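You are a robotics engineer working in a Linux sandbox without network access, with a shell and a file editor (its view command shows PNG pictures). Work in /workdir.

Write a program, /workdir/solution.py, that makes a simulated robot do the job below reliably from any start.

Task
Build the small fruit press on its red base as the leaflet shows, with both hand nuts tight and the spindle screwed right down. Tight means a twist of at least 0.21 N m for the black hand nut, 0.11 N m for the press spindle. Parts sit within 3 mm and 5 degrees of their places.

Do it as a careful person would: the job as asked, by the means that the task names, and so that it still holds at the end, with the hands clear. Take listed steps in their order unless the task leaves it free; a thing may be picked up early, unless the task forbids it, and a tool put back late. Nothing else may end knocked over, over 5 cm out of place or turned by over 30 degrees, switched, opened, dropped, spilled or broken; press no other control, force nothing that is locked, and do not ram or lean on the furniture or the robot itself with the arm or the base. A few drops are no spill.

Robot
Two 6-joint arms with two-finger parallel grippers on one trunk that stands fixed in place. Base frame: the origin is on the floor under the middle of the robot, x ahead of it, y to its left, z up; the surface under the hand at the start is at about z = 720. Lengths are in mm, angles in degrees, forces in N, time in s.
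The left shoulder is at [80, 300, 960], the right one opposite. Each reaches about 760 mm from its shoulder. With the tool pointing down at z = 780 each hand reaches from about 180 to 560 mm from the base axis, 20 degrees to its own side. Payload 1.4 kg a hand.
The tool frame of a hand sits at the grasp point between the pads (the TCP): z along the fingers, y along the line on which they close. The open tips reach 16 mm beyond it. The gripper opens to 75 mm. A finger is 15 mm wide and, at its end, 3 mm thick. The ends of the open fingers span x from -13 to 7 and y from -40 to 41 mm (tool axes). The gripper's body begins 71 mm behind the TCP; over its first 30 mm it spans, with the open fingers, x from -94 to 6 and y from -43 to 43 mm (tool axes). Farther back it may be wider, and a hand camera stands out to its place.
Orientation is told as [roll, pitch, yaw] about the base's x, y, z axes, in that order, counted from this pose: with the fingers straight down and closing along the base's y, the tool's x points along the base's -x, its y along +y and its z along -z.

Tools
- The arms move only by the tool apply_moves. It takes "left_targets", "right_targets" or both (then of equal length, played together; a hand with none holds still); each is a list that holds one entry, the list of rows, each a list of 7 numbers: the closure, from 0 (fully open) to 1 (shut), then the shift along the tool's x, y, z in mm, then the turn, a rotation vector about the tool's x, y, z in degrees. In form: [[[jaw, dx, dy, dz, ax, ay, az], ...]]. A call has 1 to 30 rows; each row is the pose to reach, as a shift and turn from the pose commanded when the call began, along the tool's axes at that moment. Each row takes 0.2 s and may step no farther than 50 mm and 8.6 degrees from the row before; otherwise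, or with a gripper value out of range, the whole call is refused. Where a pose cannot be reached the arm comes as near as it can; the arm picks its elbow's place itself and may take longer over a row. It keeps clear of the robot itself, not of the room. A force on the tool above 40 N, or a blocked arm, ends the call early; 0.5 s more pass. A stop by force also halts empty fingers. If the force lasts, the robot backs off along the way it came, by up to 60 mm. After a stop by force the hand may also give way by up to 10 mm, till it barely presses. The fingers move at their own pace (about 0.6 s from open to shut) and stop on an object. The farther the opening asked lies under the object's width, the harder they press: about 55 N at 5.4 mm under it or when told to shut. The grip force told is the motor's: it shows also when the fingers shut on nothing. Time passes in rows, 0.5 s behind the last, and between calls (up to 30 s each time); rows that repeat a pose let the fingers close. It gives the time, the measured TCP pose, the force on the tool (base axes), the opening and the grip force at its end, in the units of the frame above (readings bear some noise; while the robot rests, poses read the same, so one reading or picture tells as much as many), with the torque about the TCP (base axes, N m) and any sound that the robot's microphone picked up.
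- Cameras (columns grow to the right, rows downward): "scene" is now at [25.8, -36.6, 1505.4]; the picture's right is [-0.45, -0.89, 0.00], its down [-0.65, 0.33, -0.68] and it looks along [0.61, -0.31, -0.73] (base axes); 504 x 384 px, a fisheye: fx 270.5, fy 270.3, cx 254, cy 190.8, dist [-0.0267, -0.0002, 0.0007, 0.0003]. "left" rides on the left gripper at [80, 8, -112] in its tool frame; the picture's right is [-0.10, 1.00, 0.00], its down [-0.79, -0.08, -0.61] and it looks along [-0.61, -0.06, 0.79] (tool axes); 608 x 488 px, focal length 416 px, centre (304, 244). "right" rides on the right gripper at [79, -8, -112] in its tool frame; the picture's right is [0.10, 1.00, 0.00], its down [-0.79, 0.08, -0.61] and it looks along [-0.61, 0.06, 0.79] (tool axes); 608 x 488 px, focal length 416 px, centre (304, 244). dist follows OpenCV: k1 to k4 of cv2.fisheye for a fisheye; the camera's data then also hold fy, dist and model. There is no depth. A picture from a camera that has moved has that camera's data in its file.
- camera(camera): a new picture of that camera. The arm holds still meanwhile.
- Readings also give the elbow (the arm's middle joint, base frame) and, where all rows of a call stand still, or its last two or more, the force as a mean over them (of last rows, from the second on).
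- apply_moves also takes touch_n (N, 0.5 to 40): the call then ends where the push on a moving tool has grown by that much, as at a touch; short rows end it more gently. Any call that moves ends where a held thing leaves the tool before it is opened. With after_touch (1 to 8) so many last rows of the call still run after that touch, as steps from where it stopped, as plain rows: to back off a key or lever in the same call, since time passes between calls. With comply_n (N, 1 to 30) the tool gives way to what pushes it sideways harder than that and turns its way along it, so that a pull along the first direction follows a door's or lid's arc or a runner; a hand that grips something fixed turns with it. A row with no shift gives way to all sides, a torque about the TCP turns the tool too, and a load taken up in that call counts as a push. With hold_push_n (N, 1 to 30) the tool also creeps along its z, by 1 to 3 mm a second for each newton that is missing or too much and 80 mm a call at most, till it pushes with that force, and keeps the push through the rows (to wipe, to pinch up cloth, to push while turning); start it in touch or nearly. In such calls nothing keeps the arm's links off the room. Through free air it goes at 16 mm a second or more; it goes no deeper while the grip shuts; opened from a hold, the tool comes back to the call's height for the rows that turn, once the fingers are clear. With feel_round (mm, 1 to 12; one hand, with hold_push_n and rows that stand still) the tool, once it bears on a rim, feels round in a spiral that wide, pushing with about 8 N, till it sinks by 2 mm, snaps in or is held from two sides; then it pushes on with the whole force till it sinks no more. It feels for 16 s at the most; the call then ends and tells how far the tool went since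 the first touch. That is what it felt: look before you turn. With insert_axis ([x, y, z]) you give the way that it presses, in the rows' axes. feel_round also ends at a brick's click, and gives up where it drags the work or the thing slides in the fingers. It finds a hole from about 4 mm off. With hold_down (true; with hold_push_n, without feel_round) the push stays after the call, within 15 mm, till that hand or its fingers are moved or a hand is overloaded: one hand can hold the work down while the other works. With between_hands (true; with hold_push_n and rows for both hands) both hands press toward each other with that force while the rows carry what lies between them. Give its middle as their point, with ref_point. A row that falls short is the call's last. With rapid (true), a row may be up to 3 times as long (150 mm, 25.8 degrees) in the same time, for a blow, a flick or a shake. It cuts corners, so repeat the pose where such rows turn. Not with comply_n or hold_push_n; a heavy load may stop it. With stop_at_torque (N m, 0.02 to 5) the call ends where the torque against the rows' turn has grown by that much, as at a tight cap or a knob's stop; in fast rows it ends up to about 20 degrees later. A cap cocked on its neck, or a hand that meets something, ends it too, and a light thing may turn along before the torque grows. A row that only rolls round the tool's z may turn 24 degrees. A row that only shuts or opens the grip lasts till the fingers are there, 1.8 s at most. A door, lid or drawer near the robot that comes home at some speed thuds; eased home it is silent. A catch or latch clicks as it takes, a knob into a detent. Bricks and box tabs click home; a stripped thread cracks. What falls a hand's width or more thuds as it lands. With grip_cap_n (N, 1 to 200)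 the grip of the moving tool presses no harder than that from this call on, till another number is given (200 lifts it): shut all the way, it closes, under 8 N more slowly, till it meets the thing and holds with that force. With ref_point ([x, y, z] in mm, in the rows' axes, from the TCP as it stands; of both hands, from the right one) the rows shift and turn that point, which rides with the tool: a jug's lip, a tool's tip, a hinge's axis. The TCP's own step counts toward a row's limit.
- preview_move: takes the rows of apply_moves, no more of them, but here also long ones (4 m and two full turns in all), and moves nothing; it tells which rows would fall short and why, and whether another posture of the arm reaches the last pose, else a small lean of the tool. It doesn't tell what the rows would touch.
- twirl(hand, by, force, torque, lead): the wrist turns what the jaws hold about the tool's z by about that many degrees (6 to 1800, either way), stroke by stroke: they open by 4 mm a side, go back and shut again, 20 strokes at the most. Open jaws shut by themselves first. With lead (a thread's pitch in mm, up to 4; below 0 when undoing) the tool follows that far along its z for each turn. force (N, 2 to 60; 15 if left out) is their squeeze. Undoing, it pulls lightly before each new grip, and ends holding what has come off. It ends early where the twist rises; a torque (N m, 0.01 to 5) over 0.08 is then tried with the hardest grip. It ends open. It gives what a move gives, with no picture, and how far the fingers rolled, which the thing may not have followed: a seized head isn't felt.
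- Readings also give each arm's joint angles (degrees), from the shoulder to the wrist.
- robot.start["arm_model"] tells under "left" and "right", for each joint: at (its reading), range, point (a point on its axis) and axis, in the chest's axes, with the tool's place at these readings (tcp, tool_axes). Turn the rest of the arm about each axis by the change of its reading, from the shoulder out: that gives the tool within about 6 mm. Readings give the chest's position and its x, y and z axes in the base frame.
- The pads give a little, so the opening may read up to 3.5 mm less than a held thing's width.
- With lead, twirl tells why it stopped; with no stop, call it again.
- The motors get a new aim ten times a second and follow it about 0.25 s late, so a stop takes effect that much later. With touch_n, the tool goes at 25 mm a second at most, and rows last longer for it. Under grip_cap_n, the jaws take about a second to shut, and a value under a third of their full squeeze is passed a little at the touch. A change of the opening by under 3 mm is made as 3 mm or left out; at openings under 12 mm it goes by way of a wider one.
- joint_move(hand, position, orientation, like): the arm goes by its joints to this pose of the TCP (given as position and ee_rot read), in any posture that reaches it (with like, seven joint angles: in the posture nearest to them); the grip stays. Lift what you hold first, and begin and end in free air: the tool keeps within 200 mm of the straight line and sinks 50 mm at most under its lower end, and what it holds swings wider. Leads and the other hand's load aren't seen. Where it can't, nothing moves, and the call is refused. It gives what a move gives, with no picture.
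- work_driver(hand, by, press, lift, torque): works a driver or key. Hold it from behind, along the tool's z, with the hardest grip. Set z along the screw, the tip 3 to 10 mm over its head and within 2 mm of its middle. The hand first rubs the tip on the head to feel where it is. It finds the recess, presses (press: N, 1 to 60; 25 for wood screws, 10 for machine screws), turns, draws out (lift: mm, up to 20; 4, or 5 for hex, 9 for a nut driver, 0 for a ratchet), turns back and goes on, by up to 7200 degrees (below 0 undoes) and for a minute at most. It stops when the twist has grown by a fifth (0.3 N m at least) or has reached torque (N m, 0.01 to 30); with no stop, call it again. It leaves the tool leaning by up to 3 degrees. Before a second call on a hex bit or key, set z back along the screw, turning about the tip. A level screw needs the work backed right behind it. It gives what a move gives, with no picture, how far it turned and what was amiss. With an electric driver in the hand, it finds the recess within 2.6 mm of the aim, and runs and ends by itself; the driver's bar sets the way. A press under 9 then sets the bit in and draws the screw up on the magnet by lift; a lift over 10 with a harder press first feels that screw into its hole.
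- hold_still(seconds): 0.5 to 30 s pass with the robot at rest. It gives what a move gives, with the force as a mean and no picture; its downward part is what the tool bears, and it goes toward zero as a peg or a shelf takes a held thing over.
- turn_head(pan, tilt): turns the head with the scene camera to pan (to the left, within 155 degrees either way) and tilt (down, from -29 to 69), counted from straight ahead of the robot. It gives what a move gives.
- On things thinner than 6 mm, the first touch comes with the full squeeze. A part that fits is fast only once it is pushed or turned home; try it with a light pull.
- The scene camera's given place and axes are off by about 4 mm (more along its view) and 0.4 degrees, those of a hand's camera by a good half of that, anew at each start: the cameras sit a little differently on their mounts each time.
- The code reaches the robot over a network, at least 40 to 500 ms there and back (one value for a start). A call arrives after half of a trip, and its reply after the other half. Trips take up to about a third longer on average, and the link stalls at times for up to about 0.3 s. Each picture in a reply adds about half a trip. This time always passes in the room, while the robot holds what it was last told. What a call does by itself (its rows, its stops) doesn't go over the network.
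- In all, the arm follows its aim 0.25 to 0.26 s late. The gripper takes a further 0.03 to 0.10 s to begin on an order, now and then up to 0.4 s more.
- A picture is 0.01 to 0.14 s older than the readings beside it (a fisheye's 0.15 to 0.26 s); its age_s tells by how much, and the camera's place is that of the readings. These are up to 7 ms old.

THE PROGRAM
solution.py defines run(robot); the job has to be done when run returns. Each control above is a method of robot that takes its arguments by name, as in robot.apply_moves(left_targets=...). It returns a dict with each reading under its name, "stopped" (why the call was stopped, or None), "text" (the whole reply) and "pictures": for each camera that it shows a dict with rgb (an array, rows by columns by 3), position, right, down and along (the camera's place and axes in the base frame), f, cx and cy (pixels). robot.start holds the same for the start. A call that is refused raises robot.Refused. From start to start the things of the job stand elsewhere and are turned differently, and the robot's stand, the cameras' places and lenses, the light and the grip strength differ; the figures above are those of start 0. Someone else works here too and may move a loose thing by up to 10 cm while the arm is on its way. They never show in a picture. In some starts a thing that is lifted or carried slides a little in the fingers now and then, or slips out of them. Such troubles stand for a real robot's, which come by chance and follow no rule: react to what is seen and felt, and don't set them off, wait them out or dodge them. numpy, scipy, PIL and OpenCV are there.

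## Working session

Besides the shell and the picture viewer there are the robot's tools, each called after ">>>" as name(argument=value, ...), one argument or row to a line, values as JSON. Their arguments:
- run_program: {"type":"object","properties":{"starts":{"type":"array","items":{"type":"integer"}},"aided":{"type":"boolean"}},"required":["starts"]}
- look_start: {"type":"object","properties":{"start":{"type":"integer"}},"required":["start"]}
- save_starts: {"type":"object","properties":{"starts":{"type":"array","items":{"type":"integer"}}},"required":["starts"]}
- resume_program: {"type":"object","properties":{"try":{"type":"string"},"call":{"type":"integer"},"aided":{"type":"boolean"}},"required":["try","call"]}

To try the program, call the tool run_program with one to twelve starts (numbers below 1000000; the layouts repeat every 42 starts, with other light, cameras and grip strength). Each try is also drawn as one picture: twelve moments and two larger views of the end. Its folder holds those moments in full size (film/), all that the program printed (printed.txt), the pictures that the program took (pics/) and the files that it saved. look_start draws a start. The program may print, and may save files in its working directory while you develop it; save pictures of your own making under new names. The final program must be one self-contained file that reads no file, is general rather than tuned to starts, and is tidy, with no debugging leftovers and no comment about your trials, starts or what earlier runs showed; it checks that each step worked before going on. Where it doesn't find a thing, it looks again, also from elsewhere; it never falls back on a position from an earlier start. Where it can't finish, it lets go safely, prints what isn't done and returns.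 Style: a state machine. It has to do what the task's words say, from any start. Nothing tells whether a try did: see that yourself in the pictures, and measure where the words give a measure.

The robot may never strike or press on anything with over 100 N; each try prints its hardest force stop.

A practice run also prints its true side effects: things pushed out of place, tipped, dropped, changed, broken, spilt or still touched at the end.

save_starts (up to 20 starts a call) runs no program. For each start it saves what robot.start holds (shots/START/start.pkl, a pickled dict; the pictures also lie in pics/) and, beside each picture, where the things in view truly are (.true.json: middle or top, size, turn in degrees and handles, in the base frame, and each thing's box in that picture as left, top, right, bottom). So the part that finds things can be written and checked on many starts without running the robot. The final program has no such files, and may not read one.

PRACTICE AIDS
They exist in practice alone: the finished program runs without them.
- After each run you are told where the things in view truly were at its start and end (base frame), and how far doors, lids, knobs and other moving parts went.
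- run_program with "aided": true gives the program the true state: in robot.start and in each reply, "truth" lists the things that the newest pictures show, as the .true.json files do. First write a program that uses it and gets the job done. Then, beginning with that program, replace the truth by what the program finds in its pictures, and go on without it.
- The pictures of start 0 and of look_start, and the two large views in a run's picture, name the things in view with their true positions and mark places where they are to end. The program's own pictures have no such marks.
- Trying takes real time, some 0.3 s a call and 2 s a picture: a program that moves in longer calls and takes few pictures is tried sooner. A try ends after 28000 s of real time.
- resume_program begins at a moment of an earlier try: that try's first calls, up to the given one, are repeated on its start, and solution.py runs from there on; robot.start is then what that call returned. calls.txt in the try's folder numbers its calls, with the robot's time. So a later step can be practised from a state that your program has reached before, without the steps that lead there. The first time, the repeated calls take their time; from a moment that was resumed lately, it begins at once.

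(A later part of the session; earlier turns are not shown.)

```bash
cd /workdir; cat src/f_arm.py
```

```text
# ---------------------------------------------------------------- the room as far as it is known, and the arms

CLUTTER = 140.0
CAMERA_BALL = (84, 0, -118, 20)
GEAR_PLAY = 0.1
STIFFNESS = np.array([1.4, 1.4, 1.4, 0.175, 0.175, 0.175])


class Trouble(Exception):
    """A step did not go as it should."""


class Stopped(Trouble):
    """A move ended early."""


class Thing:
    def __init__(self, name, shape, frame, built=False):
        self.name, self.shape, self.frame, self.built = name, shape, frame, built

    @property
    def fallen(self):
        return lean_of(self.frame) > 5


class Room:
    """The things found so far. Whatever lies beyond the kit's area counts as occupied, and so does
    the area itself, up to the height of the clutter, till it has been surveyed."""

    def __init__(self):
        body = Shape()
        body.box(np.eye(4), 194, 400, TABLE, 860)
        body.box(np.eye(4), 128, 400, 860, 930)
        for y in (300, -300):
            body.drum(65, y, 65, 930, 1000)
        self.stand, self.things, self.base = body, [Thing("robot", body, np.eye(4), True)], None
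        self.far = self.right = self.left = 0.0
        self.clutter = CLUTTER
        self.flat_places = []

    def set_base(self, frame):
        self.base = Thing("base", make_base(), frame, True)
        self.things.insert(0, self.base)
        self.far, self.right, self.left = frame[0, 3] + 245, frame[1, 3] - 420, frame[1, 3] + 420

    def named(self, name):
        return [thing for thing in self.things if thing.name == name]

    def loose(self, name):
        return [thing for thing in self.named(name) if not thing.built]

    def add(self, thing):
        """Takes in a thing that was found, and widens the kit's area so that it lies within."""
        self.things.append(thing)
        x, y, _ = thing.frame[:3, 3]
        self.far, self.right, self.left = max(self.far, x + 60), min(self.right, y - 70), max(self.left, y + 70)

    def clearance(self, points, ignore=(), others=()):
        flat = points.reshape(-1, 3)
        x, y, z = flat.T
        least = np.maximum(np.minimum(self.far - x, np.minimum(self.left - y, y - self.right)), z - TABLE - 240)
        least = np.minimum(np.maximum(least, 260 - x), z - TABLE - self.clutter)
        for thing in (*self.things, *others):
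            if thing not in ignore:
                least = np.minimum(least, thing.shape.distance(carry(inv(thing.frame), flat), 90.0))
        return least.reshape(points.shape[:-1])


def heading(yaw, tilt):
    """The tool's orientation: leaning forward by tilt, with forward turned left by yaw."""
    return rot(Z * yaw) @ rot(-Y * tilt) @ DOWNWARD


def between(a, b, shares):
    """Frames on the straight way from a to b."""
    turn = rotvec(inv(a) @ b)
    return np.array([pose(a[:3, 3] + s * (b[:3, 3] - a[:3, 3]), a[:3, :3] @ rot(s * turn)) for s in shares])


def eased(count):
    """Shares of a way that takes count rows at full pace, with a gentle start and end."""
    pace = np.r_[0.5, np.ones(count - 1), 0.4, 0.1] if count > 1 else np.ones(1)
    return np.cumsum(pace) / pace.sum()


def strides(frames, shift, turn):
    """How many rows of this shift or turn it takes from each frame to the next."""
    steps = np.array([untwist(inv(a) @ b) for a, b in zip(frames, frames[1:])])
    return np.maximum(np.linalg.norm(steps[:, :3], axis=1) / shift, np.linalg.norm(steps[:, 3:], axis=1) / turn)


def hand_balls(opening):
    """Balls (x, y, z, radius) that stand for the hand in collision checks, in the tool's frame."""
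    balls = []
    for finger in finger_sections(opening):
        for near, far, count in zip(finger, finger[1:], (5, 3, 2)):
            for share in np.arange(count) / count:
                ring = near + share * (far - near)
                steps = np.linspace(0, 1, 3 if count == 5 else 6)[:, None]
                for a, b in ((0, 3), (1, 2)):
                    balls += [(*point, 0.08 * max(-point[2] - 5, 0)) for point in ring[a] + steps * (ring[b] - ring[a])]
    balls += [(x, y, -78, 16) for x in np.linspace(-80, -6, 5) for y in np.linspace(-33, 33, 5)]
    balls += [(-44, 0, -115, 40), (-44, 0, -150, 40), (0, 0, -130, 18), (30, 0, -130, 18), (58, 0, -125, 18), CAMERA_BALL]
    return np.array(balls)


class Arm:
    """One arm. Its joints are the motors' readings; its frames are true ones."""

    def __init__(self, robot, side, room):
        self.robot, self.side, self.room = robot, side, room
        self.chain = Chain(robot.start, side)
        self.outward = np.sign(self.chain.points[0, 1])
        self.joints, self.slop = self.chain.rest, 0.0
        self.note(robot.start)
        self.told_mount = inv(self.chain.forward(self.joints)) @ View(robot.start["pictures"][side]).told
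        self.calibration = Calibration(self.chain, self.told_mount)
        self.friction = Friction()
        self.wanted = self.command = self.joints
        self.bias = np.eye(4)
        self.closure, self.snags = 0.0, []
        self.partner = self.load = self.grip = self.origin = self.in_hand = self.as_taken = None

    def note(self, reply):
        rotation = Rotation.from_euler("xyz", reply[self.side + "_ee_rot"], degrees=True).as_matrix() @ DOWNWARD
        self.locate(pose(reply[self.side + "_position"], rotation), np.delete(reply[self.side + "_joint angles"], 2))
        self.opening = reply[self.side + "_opening"]
        self.force = np.array(reply[self.side + "_wrist_force"])
        self.moment = np.array(reply[self.side + "_moment"])

    def locate(self, read, seed):
        """Takes in a read pose. The first joint's link trails its motor within the gear's play."""
        joints = self.chain.solve(read, seed)[0]
        self.slop = np.clip(joints[0] - self.joints[0], -GEAR_PLAY, GEAR_PLAY)
        joints[0] -= self.slop
        self.joints = joints

    def frame_at(self, joints):
        return self.bias @ self.calibration.true(joints)

    @property
    def tool(self):
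        return self.frame_at(self.joints)

    @property
    def eye(self):
        return self.tool @ self.calibration.mount

    def look(self):
        view = View(self.robot.camera(camera=self.side)["pictures"][self.side])
        self.locate(view.told @ inv(self.told_mount), self.joints)
        return view

    def bearing(self, point):
        """The direction from the shoulder to a point."""
        way = point - self.chain.points[0]
        return np.degrees(np.arctan2(way[..., 1], way[..., 0]))

    def reach(self, frames):
        """The joints for each frame, and the degrees they have to spare (negative if out of reach)."""
        joints, miss = self.calibration.joints(frames, self.chain.rest)
        bent = joints + self.calibration.bends(np.atleast_2d(joints), self.calibration.x).reshape(joints.shape)
        return joints, np.where(miss < 0.2, np.minimum(self.chain.slack(joints), self.chain.slack(bent) + 3), -99.0)

    def body(self, joints, opening):
        """The hand and the forearm as a thing that the other arm has to keep clear of."""
        tools, _, pivots = self.chain.links(joints)
        shape, pivots = make_hand(opening), carry(inv(tools[0]), pivots[0, 2:])
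        for a, b in zip(pivots, pivots[1:]):
            shape.capsule(a, b, 50)
        return Thing("arm", shape, self.calibration.true(joints))

    @property
    def others(self):
        return [self.partner.body(self.partner.joints, self.partner.opening)]

    def clearance(self, joints, opening=None, ignore=(), laden=True, others=()):
        """For each joint vector, how far the hand, the forearm and the load stay from the room's things."""
        joints = np.atleast_2d(joints)
        balls = hand_balls(self.opening if opening is None else opening)
        if self.load and laden:
            skin = carry(self.in_hand, self.load.shape.points)
            balls = np.vstack([balls, np.c_[skin, np.abs(self.load.shape.radii)]])
        tools, pivots = self.calibration.true(joints), self.chain.links(joints)[2]
        points = balls[:, :3] @ tools[:, :3, :3].transpose(0, 2, 1) + tools[:, None, :3, 3]
        forearm = pivots[:, 3:4] + np.linspace(0, 0.6, 4)[:, None] * (pivots[:, 2:3] - pivots[:, 3:4])
        points = np.concatenate([points, forearm, pivots[:, 4:]], 1)
        radii = np.r_[balls[:, 3], [45.0] * 6]
        return (self.room.clearance(points, (self.load, *ignore), others) - radii).min(1)

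    def column(self, frame, lowest=0.0):
        """Of the frames straight over this one, the lowest that is high enough and well clear, else the best in reach."""
        rises = np.arange(6, lowest + 150, 10.0)
        frames = np.array([shifted(frame, rise * Z) for rise in rises])
        joints, slack = self.reach(frames)
        count = max(np.cumprod(slack > np.clip(slack[0] - 3, -2, 2)).sum(), 1)
        room, rises = np.minimum(self.clearance(joints[:count]), 25), rises[:count]
        return frames[np.where((room == 25) & (rises >= lowest), 1000 - rises, room + 0.08 * rises).argmax()]

    def send(self, commands, **options):
        """Runs one row for each joint command, or more where the step is long. Raises Stopped if the arm is."""
        commands = np.vstack([self.command, np.clip(commands, self.chain.low, self.chain.high)])
        counts = strides(self.chain.forward(commands), 45, 8).astype(int) + 1
        commands = np.vstack([np.linspace(a, b, count + 1)[1:] for a, b, count in zip(commands, commands[1:], counts)])
        for first in range(0, len(commands), 20):
            chunk = commands[first:first + 20]
            back = inv(self.chain.forward(self.command))
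            rows = [[self.closure, *untwist(back @ frame).tolist()] for frame in self.chain.forward(chunk)]
            reply = self.robot.apply_moves(**{self.side + "_targets": [rows]}, **options)
            self.note(reply)
            self.command = chunk[-1]
            if reply["stopped"] or "out of reach" in reply["text"]:
                self.wanted, self.command = self.joints, self.joints + np.eye(6)[0] * self.slop
                LOG('STOP', reply["stopped"], [l for l in reply["text"].split('\n') if 'reach' in l])
                raise Stopped(f"the {self.side} arm was stopped: {reply['stopped'] or 'out of reach'}")
            if self.load and self.opening < 5:
                raise Stopped(f"the {self.side} hand has lost the {self.load.name}")

    def follow(self, path, free=True, **options):
        """Leads the joints along a path: in free air from where they are, else from where they should be."""
        last = self.joints if free else self.wanted
        lead, commands, run = self.friction.bounded(self.command - last), [], np.zeros(6)
        for joints in path:
            lead = self.friction.lead(lead, joints - last)
            run = np.where(run * (joints - last) < 0, 0, run) + joints - last
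            commands.append(joints + lead)
            last = joints
        self.wanted = last
        self.send(commands, **options)
        if free:
            self.friction.learn(self.command - self.joints, run)

    def bear(self, frames, point, forces):
        """Goes through the frames with the joints strained so that a point of the tool pushes with these forces."""
        path = self.path_through(frames)
        tools, axes, pivots = self.chain.links(path + self.calibration.bends(path, self.calibration.x))
        levers = (tools[:, :3, :3] @ point + tools[:, :3, 3])[:, None] - pivots
        torques = (np.cross(axes, levers) * np.reshape(forces, (-1, 1, 3))).sum(2) / 1000
        self.follow(path + torques / STIFFNESS, False)

    def path_through(self, frames):
        path, miss = self.calibration.joints(inv(self.bias) @ np.asarray(frames), self.joints)
        if miss.max() > 10:
            raise Trouble(f"the {self.side} arm can't reach there")
        return path

    def go(self, goal, pace=22.0, free=True):
        """Goes straight to the goal, by at most pace mm a row."""
        start = self.tool if free else self.frame_at(self.wanted)
        count = int(strides([start, goal], pace, 6)[0]) + 1
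        self.follow(self.path_through(between(start, goal, eased(count))), free)

    def settle(self, goal, within=0.6, pace=22.0, tries=4):
        """Goes to the goal through free air and corrects what is left over."""
        for _ in range(tries):
            self.go(goal, pace)
            if np.abs((self.tool - goal)[:3, 3] * (1, 1, 0.6)).max() < within:
                break

    def route(self, goal):
        """A joint path to the goal by two corners, which are moved about till it keeps clear of the room."""
        start, others = self.joints, self.others
        ends = self.clearance([start, goal], others=others)

        def rated(detour):
            corners = [start, *np.clip(detour + (start, goal), self.chain.low + 4, self.chain.high - 4), goal]
            path = np.vstack([np.linspace(a, b, int(np.abs((b - a) * (1, 1, 1, .5, .5, .4)).max() / 1.5) + 2)
                              for a, b in zip(corners, corners[1:])])
            places = self.chain.forward(path)[:, :3, 3]
            gone = np.r_[0, np.cumsum(np.linalg.norm(np.diff(places, axis=0), axis=1))]
            wanted = np.minimum(25, np.minimum(ends[0] + 0.15 * gone, ends[1] + 0.15 * (gone[-1] - gone)) - 2)
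            return (self.clearance(path, others=others) - np.minimum(wanted, 0.75 * wanted)).min(), detour, path

        lifts = [np.array([0, -1.0, 0, 0.5, 0, 0]) * k for k in (0, 7, 14, 24)] + [np.array([0, -22, 12, 8, 0, 0.0])]
        detours = sorted(map(np.array, itertools.product(lifts, lifts)), key=lambda pair: np.abs(pair).sum())
        best, dice = rated(detours[0]), np.random.default_rng(0)
        for turn in range(1, 150):
            if best[0] >= 0:
                break
            nudge = dice.normal(0, dice.choice((3, 10)), (2, 6)) * (dice.random((2, 1)) < 0.7)
            best = max(best, rated(detours[turn] if turn < len(detours) else best[1] + nudge), key=lambda way: way[0])
        LOG('  route', turn, best[0], ends)
        if best[0] < -8:
            raise Trouble(f"no clear way for the {self.side} arm")
        return best[2]

    def travel(self, goal):
        """Goes to the goal frame by a clear way."""
        joints, slack = self.reach(goal)
        if slack < -4:
            raise Trouble(f"the {self.side} arm can't reach there")
        path = self.route(joints)
        gone = np.r_[0, np.cumsum(strides(self.chain.forward(path), 32 if self.load else 38, 7) + 1e-9)]
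        marks = eased(int(gone[-1]) + 1) * gone[-1]
        self.bias = np.eye(4)
        self.follow(np.array([np.interp(marks, gone, column) for column in path.T]).T)

    def back_from(self, frame, distance, room=-50.0):
        """The frame drawn back along the fingers; less far, or more steeply, where reach or room call for it."""
        shares, lifts = np.array(list(itertools.product((1, 0.8, 0.6, 0.45), (0, 0.5, 1.5, 4)))).T
        ways = shares[:, None] * unit(lifts[:, None] * Z - frame[:3, 2])
        frames = np.array([shifted(frame, distance * way) for way in ways])
        joints, slack = self.reach(frames)
        *camera, radius = CAMERA_BALL
        gaps = np.min([self.room.stand.distance(carry(frame, camera) + part * distance * ways) for part in (0.3, 0.6, 1)], 0)
        merits = np.minimum(slack, 0) + np.minimum(self.clearance(joints), room) + np.minimum(gaps - radius - 3, 0)
        merits += 8 * shares - 2 * np.sqrt(lifts)
        return frames[merits.argmax()]

    def back_off(self, distance=45.0):
        self.go(self.back_from(self.tool, distance), 10)

    def relax(self):
        self.follow([self.joints] * 2, False)

    def set_opening(self, opening, **options):
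        """Moves the fingers, with the arm at ease where it is."""
        self.closure = float(np.clip(1 - opening / 75.0, 0, 1))
        self.follow([self.joints] * 3, **options)

    def viewpoint(self, point, yaw, tilt, distance):
        """The tool's frame from which the camera sees the point, beside the fingers, at this distance."""
        spot = self.calibration.mount[:3, 3] + distance * unit(np.array([-0.38, 0, 1]))
        rotation = heading(self.bearing(point) + yaw, tilt)
        return pose(point - rotation @ spot, rotation)

    def lookout(self, point, yaw, tilt, distance):
        """Of the viewpoints that are well in reach and clear, the nearest to the one asked."""
        choices = np.array(list(itertools.product(range(-60, 61, 15), range(0, 45, 5), distance + np.array([-60, -20, 20]))))
        frames = np.array([self.viewpoint(point, *choice) for choice in choices])
        joints, slack = self.reach(frames)
        merit = 3 * np.minimum(slack, 8) + np.minimum(self.clearance(joints, others=self.others), 35)
        return frames[(merit - np.abs(choices - (yaw, tilt, distance)) @ (0.1, 0.2, 0.04)).argmax()]

    def screens(self, ignore=()):
        """Everything that may hide something from the hand's camera."""
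        back, hand = inv(self.eye), inv(self.calibration.mount)
        found = [(make_gripper(self.opening), hand, 1.5)]
        if self.partner.load:
            found.append((make_hand(self.partner.opening), back @ self.partner.tool, 1.5))
        return found + [(thing.shape, hand @ self.in_hand if thing is self.load else back @ thing.frame, 1.5)
                        for thing in self.room.things if thing not in ignore]

    def park(self):
        if self.outward * self.tool[1, 3] < 450 or self.tool[2, 3] < TABLE + 280:
            self.travel(pose((240, self.outward * 480, TABLE + 310), heading(self.outward * 45, 10)))

    def withdraw(self):
        """Parks by a way over whatever may stand about unseen."""
        rise = TABLE + CLUTTER + 30 - self.tool[2, 3]
        if rise > 0 and self.reach(self.column(self.tool, rise))[1] > -2:
            self.go(self.column(self.tool, rise), 15)
        self.park()

    def find_mount(self, view):
        """Finds where the camera sits on the hand, from the fingers' outline."""
        mount = self.told_mount
        fit = Fit(view, [make_fingers(self.opening)], lambda x: [inv(mount @ twist(x))], [2, 2, 3, 0.2, 0.2, 0.2])
        fit.search(20)
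        fit.refine((4, 2, 1, 0.6))
        LOG('mount', fit.x, fit.share)
        if fit.share[0] > 0.8:
            self.calibration.mount = mount @ twist(fit.x)
        return fit.share[0] > 0.8

    def sight_base(self, view):
        """Measures the camera's pose from the base in the view, and from the crossbar once that is on.

        An empty hand that sees enough of it learns from that for good.
        """
        marks = [self.room.base] + [thing for thing in self.room.named("crossbar") if thing.built]
        eye, doubt = self.eye, self.calibration.doubt(self.joints)[0]
        fit = Fit(view, [mark.shape for mark in marks], lambda x: [inv(eye @ twist(x)) @ mark.frame for mark in marks],
                  3 * doubt, self.screens(marks))
        if doubt[3:].max() > 0.4:
            fit.search(70, [(0, 0, 0, 0, 0, roll) for roll in doubt[5] * np.linspace(-2, 2, 5)])
            fit.refine((5, 3))
        fit.refine()
        LOG('  base', self.side, fit.x, fit.found, fit.share)
        if fit.found.sum() < max(20, 0.65 * fit.expected.sum()):
            return False
        if not self.load and fit.found[0] >= 60:
            self.calibration.learn(self.joints, eye @ twist(fit.x), 4 * fit.covariance)
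        self.bias = eye @ twist(fit.x) @ inv(self.calibration.true(self.joints) @ self.calibration.mount)
        return True

    def calibrate(self, count):
        """Looks at the base from the places of which the calibration knows least, till it has so many sightings."""
        centre = self.room.base.frame[:3, 3] + 60 * Z
        frames = np.array([self.viewpoint(centre, yaw, tilt, distance) for yaw in range(-80, 81, 20)
                           for tilt in (5, 15, 25, 35, 45) for distance in (230, 270, 320, 380, 430)])
        joints, slack = self.reach(frames)
        merit = np.where((slack > 8) & (self.clearance(joints) > 35), 0.0, -np.inf)
        choice = (merit - np.abs(joints - self.chain.rest).sum(1) + 3 * self.clearance(joints)).argmax()
        for _ in range(count + 6):
            if len(self.calibration.sightings) >= count:
                return
            if self.calibration.sightings:
                choice = (merit + np.linalg.norm(self.calibration.doubt(joints) / Calibration.SCATTER, axis=1)).argmax()
            merit[choice] = -np.inf
            self.travel(frames[choice])
            view = self.look()
            if self.calibration.mount is not self.told_mount or self.find_mount(view):
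                self.sight_base(view)
            choice = (merit - np.abs(joints - self.joints).sum(1)).argmax()
        raise Trouble(f"the {self.side} hand's camera did not find the base")
```

```bash
cd /workdir; cat src/i_screw.py src/d_view.py
```

```text
# ---------------------------------------------------------------- screwing

NUT_PITCH = 1.5
NUT_TWIST = 0.42
SPINDLE_PITCH = 1.75
SPINDLE_TWIST = 0.22
FIRST_TURN = 70
THREAD_START = {"nut": 8.3, "spindle": 11.5}


def arc(start, end):
    return start + eased(int(abs(end - start) / 7.7) + 1) * (end - start)


def swing(arm, seat, held, height, start, end, free, **options):
    """Swings the hand about the seat's axis, where a part at this height lies in it as held tells."""
    frames = [seat @ upright(0, 0, height, angle) @ inv(held) for angle in arc(start, end)]
    arm.follow(arm.path_through(frames), free, **options)


def start_thread(arm, seat):
    """Sets the load on its thread, turns it under a light push, and tries with a light pull if it has taken."""
    kind, start = KINDS[arm.load.name], THREAD_START[arm.load.name]
    opening, clear = Opening(kind.play), kind.rim + 10
    for _ in range(12):
        turns = [holding_at(arm, seat, (0, 0, start + 5, 0, 0, -angle)) for angle in range(10, FIRST_TURN + 1, 10)]
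        sweep = max(10.0 * np.cumprod(arm.reach(np.array(turns))[1] > -1).sum(), 30)
        aim = opening.aim()
        axis = seat @ pose((*aim, 0))
        peck(arm, axis, (0, 0), kind.rim)
        height = press(arm, axis)
        LOG('  landed', aim, offset_from(arm, seat), arm.force)
        if height < start + 5:
            low = bear_on(arm, axis, [(0, 0, height - 2, 0, 0, angle) for angle in arc(0, -sweep)], -5 * Z)[2]
            swung = axis @ upright(0, 0, 0, -sweep)
            high = creep(arm, swung, 4 * Z, 1.5 * Z, low + 6)[2]
            LOG('  turned', low, 'pulled', offset_from(arm, swung), arm.force)
            if high < low + 5:
                return
            lift_to(arm, swung, clear * Z)
            swing(arm, axis, arm.in_hand, clear, -sweep, 0, True)
        lift_to(arm, axis, clear * Z)
        opening.missed(aim)
        check_load(arm, seat)
    raise Trouble(f"the {arm.load.name} does not take its thread")


def gauge(arm, thing, seat, height):
    """Looks how high the thing stands on its thread, and how a handle is turned. Gives None if it isn't seen."""
    thing.frame = seat @ pose(height * Z)
    view = arm.look()
    arm.sight_base(view)
    placed, handle, screens = inv(arm.eye) @ thing.frame, thing.name == "spindle", arm.screens([thing])

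    def fit_from(level):
        start = (0, 0, level - height, 0)
        fit = Fit(view, [thing.shape], lambda x: [placed @ upright(*x)], [1, 1, 5, 90 if handle else 0.01], screens, start)
        if handle:
            fit.search(5, [(*start[:3], yaw) for yaw in range(0, 180, 6)])
        return fit.refine((4, 2.5, 1.5, 0.8, 0.6))

    fit = max(map(fit_from, (height, *range(0, 16, 3))), key=lambda one: 3 * one.found[0] - 2 * one.expected[0] - abs(one.x[2]))
    LOG('  gauge', thing.name, fit.x, fit.found, fit.share, 'h', height + fit.x[2])
    SHOW(thing.name, view, fit)
    if fit.found[0] < 15 or fit.share[0] < 0.55:
        return None
    thing.frame = thing.frame @ upright(*fit.x)
    return height + fit.x[2]


def tighten(arm, seat, held, height):
    """Turns on in small steps for as long as the nut resists. Tells if it is tight."""
    arm.set_opening(0, grip_cap_n=200)
    start = offset = yaw_of(inv(seat) @ arm.tool @ held)
    twists = [0.0]
    while offset > start - 24 and (len(twists) < 3 or twists[-1] > 0.2):
        swing(arm, seat, held, height, offset, offset - 3, False)
        offset -= 3
        twists.append(arm.moment[2])
        LOG('  twist', start - offset, start - yaw_of(inv(seat) @ arm.tool @ held), arm.moment)
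        if min(twists[-2:]) > NUT_TWIST:
            return True
    return False


def run_nut_down(plan, sweep):
    """Turns a nut that has taken its thread stroke by stroke, till it is tight."""
    arm, nut, seat, grip = plan.arm, plan.thing, plan.seat, plan.grip
    held, height, middle = inv(grip.frame), nut.frame[2, 3] - seat[2, 3], -sweep / 2
    arm.grip = grip
    arm.set_opening(grip.width + grip.spare)
    arm.travel(arm.back_from(seat @ upright(0, 0, height, middle) @ grip.frame, 35))
    height = gauge(arm, nut, seat, height)
    if height is None:
        raise Trouble("the nut is not on its thread")
    arm.settle(seat @ upright(0, 0, height, middle) @ grip.frame, 1.0, 12)
    angle, tight = middle, False
    for stroke in range(1, 41):
        swing(arm, seat, held, height, angle, 0, True)
        if stroke % 4 == 0:
            height = gauge(arm, nut, seat, height) or height
        arm.set_opening(0, grip_cap_n=22)
        if not grips(arm):
            raise Trouble("the fingers missed the nut")
        try:
            swing(arm, seat, held, height, 0, -sweep, False, stop_at_torque=0.25)
            resists = height < -0.5
        except Stopped:
            resists = True
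        angle = yaw_of(inv(seat) @ arm.tool @ held)
        height = max(height + NUT_PITCH * angle / 360, -1)
        LOG('  stroke', stroke, angle, height, arm.moment, arm.opening)
        tight = resists and height < 2 and tighten(arm, seat, held, height)
        arm.relax()
        arm.set_opening(grip.width + grip.spare)
        angle = yaw_of(inv(seat) @ arm.tool @ held)
        if tight:
            break
    swing(arm, seat, held, height, angle, middle, True)
    arm.back_off(35)
    height = gauge(arm, nut, seat, height) or height
    if not tight or height > 2:
        raise Trouble("the nut does not get tight")


class Crank:
    """Drives the spindle's handle round with the closed fingertips of the arm that is best placed for it."""

    RADIUS = 29.0
    TIP = np.array([-1.0, 0, 13])

    def __init__(self, arms, spindle, seat):
        self.spindle, self.seat = spindle, seat
        self.height = spindle.frame[2, 3] - seat[2, 3]
        self.lean(*max(itertools.product(arms, range(20, 45, 5)), key=self.rate))

    def lean(self, arm, tilt):
        bearing = arm.bearing(self.seat[:3, 3])
        self.arm, self.rotation = arm, heading(bearing, tilt)
        self.near = bearing + 180
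        self.centre = self.seat[:3, 3] + 2 * compass(bearing) + (HANDLE - 11) * Z

    def rate(self, choice):
        self.lean(*choice)
        slack = self.arm.reach(np.array([self.frame(angle, rise, 42) for angle in range(0, 360, 45) for rise in (0, 54)]))[1]
        return min(slack.min(), 12) - 0.3 * abs(choice[1] - 30)

    def frame(self, angle, height, radius=RADIUS):
        return pose(self.centre + radius * compass(float(angle)) + height * Z - self.rotation @ self.TIP, self.rotation)

    @property
    def tip(self):
        return carry(self.arm.tool, self.TIP)

    @property
    def angle(self):
        x, y, _ = self.tip - self.centre
        return np.degrees(np.arctan2(y, x))

    def gauge(self):
        self.arm.travel(self.frame(self.near, self.height + 36))
        self.height = gauge(self.arm, self.spindle, self.seat, self.height)
        if self.height is None:
            raise Trouble("the spindle is not on its thread")

    def holds_against_push(self):
        """Pushes the handle on, harder and harder. Tells if it stands the twist that makes it tight."""
        start = self.angle
        for force in (4, 7, 10, 12, 14):
            way = compass(self.angle - 90)
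            frame = shifted(self.arm.tool, (self.centre + max(self.height, 0) * Z - self.tip) * Z)
            self.arm.bear([frame] * 6, self.TIP, np.outer(np.minimum(np.arange(4, 10) / 6, 1), force * way))
            felt = -self.arm.force @ way * np.linalg.norm((self.tip - self.seat[:3, 3])[:2]) / 1000
            LOG('  push', force, wrap(start - self.angle), self.tip - self.centre, self.arm.force, felt)
            if wrap(start - self.angle) > 22:
                return False
            if force >= 10 and felt > SPINDLE_TWIST:
                return True
        return False

    def turn(self):
        """Cranks till the handle stands fast. Tells if it did."""
        arm, tight = self.arm, False
        angle = self.near + wrap(yaw_of(self.spindle.frame) + 80 - self.near, 180)
        arm.settle(self.frame(angle, self.height + 31, 40), 1.5)
        arm.settle(self.frame(angle, self.height, 40), 1.5, 8)
        arm.go(self.frame(angle, self.height), 8)
        while self.height > -3 and not tight:
            stride = 180 if self.height > 3.5 else 54
            arm.follow(arm.path_through([self.frame(angle - gone, max(self.height, 0))
                                         for gone in np.arange(18, stride + 1, 18)]), False)
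            angle -= stride
            self.height -= SPINDLE_PITCH * stride / 360
            LOG('  crank', wrap(angle - self.near), self.height, wrap(self.angle - angle), self.tip - self.centre, arm.force)
            if wrap(self.angle - angle) > 32:
                tight = self.holds_against_push()
                angle = self.angle
                arm.go(self.frame(angle, max(self.height, 0)), 6, free=False)
        self.height = max(self.height, 0)
        for rise in (0, 36):
            arm.go(self.frame(angle + 25, self.height + rise, 38), 8, free=False)
        return tight


# ---------------------------------------------------------------- finding shapes in pictures

EDGE_STRENGTH = 0.035
BINS = 16


class View:
    """One picture with its lens."""

    def __init__(self, picture):
        self.rgb = cv2.GaussianBlur(np.asarray(picture["rgb"], np.float32), (0, 0), 0.6)
        self.height, self.width = self.rgb.shape[:2]
        self.focal = np.array([picture["f"], picture.get("fy", picture["f"])])
        self.centre = np.array([picture["cx"], picture["cy"]]) - 0.5
        self.bend = picture["dist"] if picture.get("model") == "fisheye" else None
        axes = np.array([picture[key] for key in ("right", "down", "along")], float).T
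        self.told = pose(picture["position"], Rotation.from_matrix(axes).as_matrix())
        self.floor = 0.2 * float(self.rgb.mean())
        self.maps = {}

    def project(self, points):
        flat = points[..., :2] / np.maximum(points[..., 2:], 1.0)
        if self.bend is not None:
            r = np.maximum(np.linalg.norm(flat, axis=-1, keepdims=True), 1e-9)
            angle = np.arctan(r)
            flat = flat / r * angle * (1 + sum(k * angle ** (2 * i + 2) for i, k in enumerate(self.bend)))
        return flat * self.focal + self.centre

    def within(self, pixels, border=3):
        return ((pixels > border) & (pixels < (self.width - 1 - border, self.height - 1 - border))).all(-1)

    def colours(self, pixels):
        pixels = np.asarray(pixels, np.float32)
        grid = pixels.reshape(len(pixels), -1, 2)
        found = cv2.remap(self.rgb, grid, None, cv2.INTER_LINEAR, borderMode=cv2.BORDER_REPLICATE)
        return found.reshape(pixels.shape[:-1] + (3,))

    def edges(self, c, s, tint=ANY):
        """How much each pixel looks like an edge of this tint whose normal is (c, s)."""
        if "slopes" not in self.maps:
            level = cv2.GaussianBlur(self.rgb.mean(2), (0, 0), 2)[..., None] + self.floor
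            self.maps["slopes"] = [cv2.Sobel(self.rgb, cv2.CV_32F, 1 - i, i) / 8 / level for i in (0, 1)]
        gx, gy = self.maps["slopes"]
        across, along = gx * c + gy * s, gy * c - gx * s
        if tint.any():
            across, along = across @ tint.astype(np.float32), np.abs(along @ tint.astype(np.float32))
        else:
            across, along = np.linalg.norm(across, axis=2), np.linalg.norm(along, axis=2)
        clean = np.maximum(across - 1.5 * along, 0)
        return clean / (clean + 2 * EDGE_STRENGTH)

    def edge_map(self, tint, sector):
        key = (tuple(tint), sector if tint.any() else sector % (BINS // 2))
        if key not in self.maps:
            normal = compass(sector * 360.0 / BINS)[:2].astype(np.float32)
            self.maps[key] = cv2.GaussianBlur(self.edges(*normal, tint), (0, 0), 1.0)
        return self.maps[key]


class Trace:
    """The visible edge samples of a shape in a view.

    The shape's frame and those of the screens, (shape, frame, margin), are in the camera's frame.
    """

    def __init__(self, view, shape, frame, screens=(), border=3):
        self.view = view
        eye = inv(frame)[:3, 3]
        points, sides = shape.seen_from(eye)
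        placed = carry(frame, points)
        pixels = view.project(placed)
        along = view.project(carry(frame, points + 0.5 * shape.tangents)) - pixels
        scale = 0.5 * view.focal[0] / np.linalg.norm(placed, axis=1)
        keep = (placed[:, 2] > 20) & view.within(pixels, border) & (np.linalg.norm(along, axis=1) > 0.2 * scale)
        keep[keep] = shape.cover(points[keep], eye) == 0
        for screen, where, margin in screens:
            back = inv(where)
            keep[keep] = screen.cover(carry(back, placed[keep]), back[:3, 3], margin) == 0
        normals = unit(along)[:, ::-1] * (1, -1)
        own = view.project(carry(frame, points + 0.5 * sides)) - pixels
        normals *= np.where((own * normals).sum(1) < 0, -1, 1)[:, None]
        self.points, self.pixels, self.normals = points[keep], pixels[keep], normals[keep]
        self.tints = shape.tints[keep]

    def offsets(self, frame):
        """How far each sample moves along its normal when the shape goes to this frame."""
        return ((self.view.project(carry(frame, self.points)) - self.pixels) * self.normals).sum(1)

    def scan(self, reach):
        """Finds the edges that cross each sample's normal."""
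        steps = np.arange(-np.ceil(reach) - 1.0, np.ceil(reach) + 1.01, 0.5)
        if not len(self.points):
            self.places = self.strengths = np.zeros((0, 1))
            return
        line = self.pixels[:, None] + steps[:, None] * self.normals[:, None]
        beside = (self.normals[:, ::-1] * (1, -1))[:, None]
        profile = sum(self.view.colours(line + k * beside) for k in (-1.5, -0.5, 0.5, 1.5)) / 4
        slope = profile[:, 2:] - profile[:, :-2]
        slope[:, 1:-1] = (slope[:, :-2] + 2 * slope[:, 1:-1] + slope[:, 2:]) / 4
        signed = self.tints.any(1)[:, None]
        slope = np.where(signed, (slope * self.tints[:, None]).sum(2), np.linalg.norm(slope, axis=2))
        before, here, after = slope[:, :-2], slope[:, 1:-1], slope[:, 2:]
        peak = (here > before) & (here >= after) & (here > 0)
        self.places = steps[2:-2] + 0.25 * (before - after) / np.minimum(before - 2 * here + after, -1e-6) * peak
        self.strengths = peak * here / (profile[:, 2:-2].mean(2) + self.view.floor)

    def match(self, offsets, spread):
        """The likeliest edge for each sample, and the weight it deserves."""
        merit = self.strengths / (self.strengths + 4 * EDGE_STRENGTH)
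        best = (merit * np.exp(-0.5 * ((self.places - offsets[:, None]) / spread) ** 2)).argmax(1)
        rows = np.arange(len(best))
        places, strengths = self.places[rows, best], self.strengths[rows, best]
        weights = np.clip(strengths / EDGE_STRENGTH - 0.4, 0, 1)
        return places, weights * np.maximum(1 - ((places - offsets) / (2.5 * spread)) ** 2, 0) ** 2

    def votes(self, reach):
        """The mean edge response for every shift of the samples by up to reach pixels."""
        total = np.zeros((2 * reach + 1, 2 * reach + 1), np.float32)
        sectors = np.round(np.arctan2(self.normals[:, 1], self.normals[:, 0]) * BINS / (2 * np.pi)).astype(int)
        for (u, v), tint, sector in zip(np.round(self.pixels).astype(int), self.tints, sectors % BINS):
            left, top = max(u - reach, 0), max(v - reach, 0)
            part = self.view.edge_map(tint, sector)[top:max(v + reach + 1, 0), left:max(u + reach + 1, 0)]
            left, top = left - u + reach, top - v + reach
            total[top:top + part.shape[0], left:left + part.shape[1]] += part
        return total / max(len(self.pixels), 1)


class Fit:
    """Adjusts parameters, under a Gaussian prior about zero, till shapes lie on a view's edges.

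    scene(parameters) gives the shapes' frames in the camera's frame; the shapes hide each other.
    """

    def __init__(self, view, shapes, scene, sigma, screens=(), start=None):
        self.view, self.shapes, self.scene, self.screens = view, shapes, scene, list(screens)
        self.sigma = np.asarray(sigma, float)
        self.x = np.zeros(len(self.sigma)) if start is None else np.array(start, float)
        self.covariance = np.diag(self.sigma ** 2)
        self.found = self.expected = np.zeros(len(shapes))

    def traces(self, border=3):
        frames = self.scene(self.x)
        bodies = [(shape, frame, -0.25) for shape, frame in zip(self.shapes, frames)]
        return [Trace(self.view, shape, frame, bodies[:i] + bodies[i + 1:] + self.screens, border)
                for i, (shape, frame, _) in enumerate(bodies)]

    def slopes(self, measure):
        here = measure(self.x)
        return here, np.array([(measure(self.x + 0.01 * e) - here) / 0.01 for e in np.eye(len(self.x))]).T

    def step(self, slopes, misses, weights):
        normal = slopes.T @ (slopes * weights[:, None]) + np.diag(self.sigma ** -2)
        self.covariance = np.linalg.inv(normal)
        self.x = self.x + self.covariance @ (slopes.T @ (weights * misses) - self.x / self.sigma ** 2)

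    def search(self, reach, starts=None, which=0):
        """Slides one shape over the picture from each start and moves it to the best place."""
        best = (-1.0, self.x, None, None)
        for start in [self.x] if starts is None else starts:
            self.x = np.array(start, float)
            trace = self.traces()[which]
            if len(trace.points) >= 8:
                votes = trace.votes(reach)
                v, u = np.unravel_index(votes.argmax(), votes.shape)
                if votes[v, u] > best[0]:
                    best = (float(votes[v, u]), self.x, trace, np.array([u, v]) - reach)
        score, self.x, trace, shift = best
        if trace is not None:
            goal = (trace.pixels + shift).ravel()
            for _ in range(3):
                here, slopes = self.slopes(
                    lambda x: self.view.project(carry(self.scene(x)[which], trace.points)).ravel())
                self.step(slopes, goal - here, np.full(len(goal), 10.0 / len(goal)))
        return score

    def refine(self, spreads=(3.0, 1.5, 0.8, 0.6)):
        for spread in spreads:
            traces = self.traces()
            for trace in traces:
                trace.scan(2.5 * spread + 1)

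            def measure(x):
                return np.concatenate([t.offsets(frame) for t, frame in zip(traces, self.scene(x))])

            for _ in range(4):
                pairs = [t.match(t.offsets(frame), spread) for t, frame in zip(traces, self.scene(self.x))]
                places, weights = (np.concatenate(column) for column in zip(*pairs))
                here, slopes = self.slopes(measure)
                self.step(slopes, places - here, weights / (2 * spread) ** 2)
        self.found = np.array([(weights > 0.3).sum() for _, weights in pairs])
        self.expected = np.array([len(weights) for _, weights in pairs])
        return self

    @property
    def share(self):
        """For each shape, the part of its visible samples that lie on edges."""
        return self.found / np.maximum(self.expected, 1)
```

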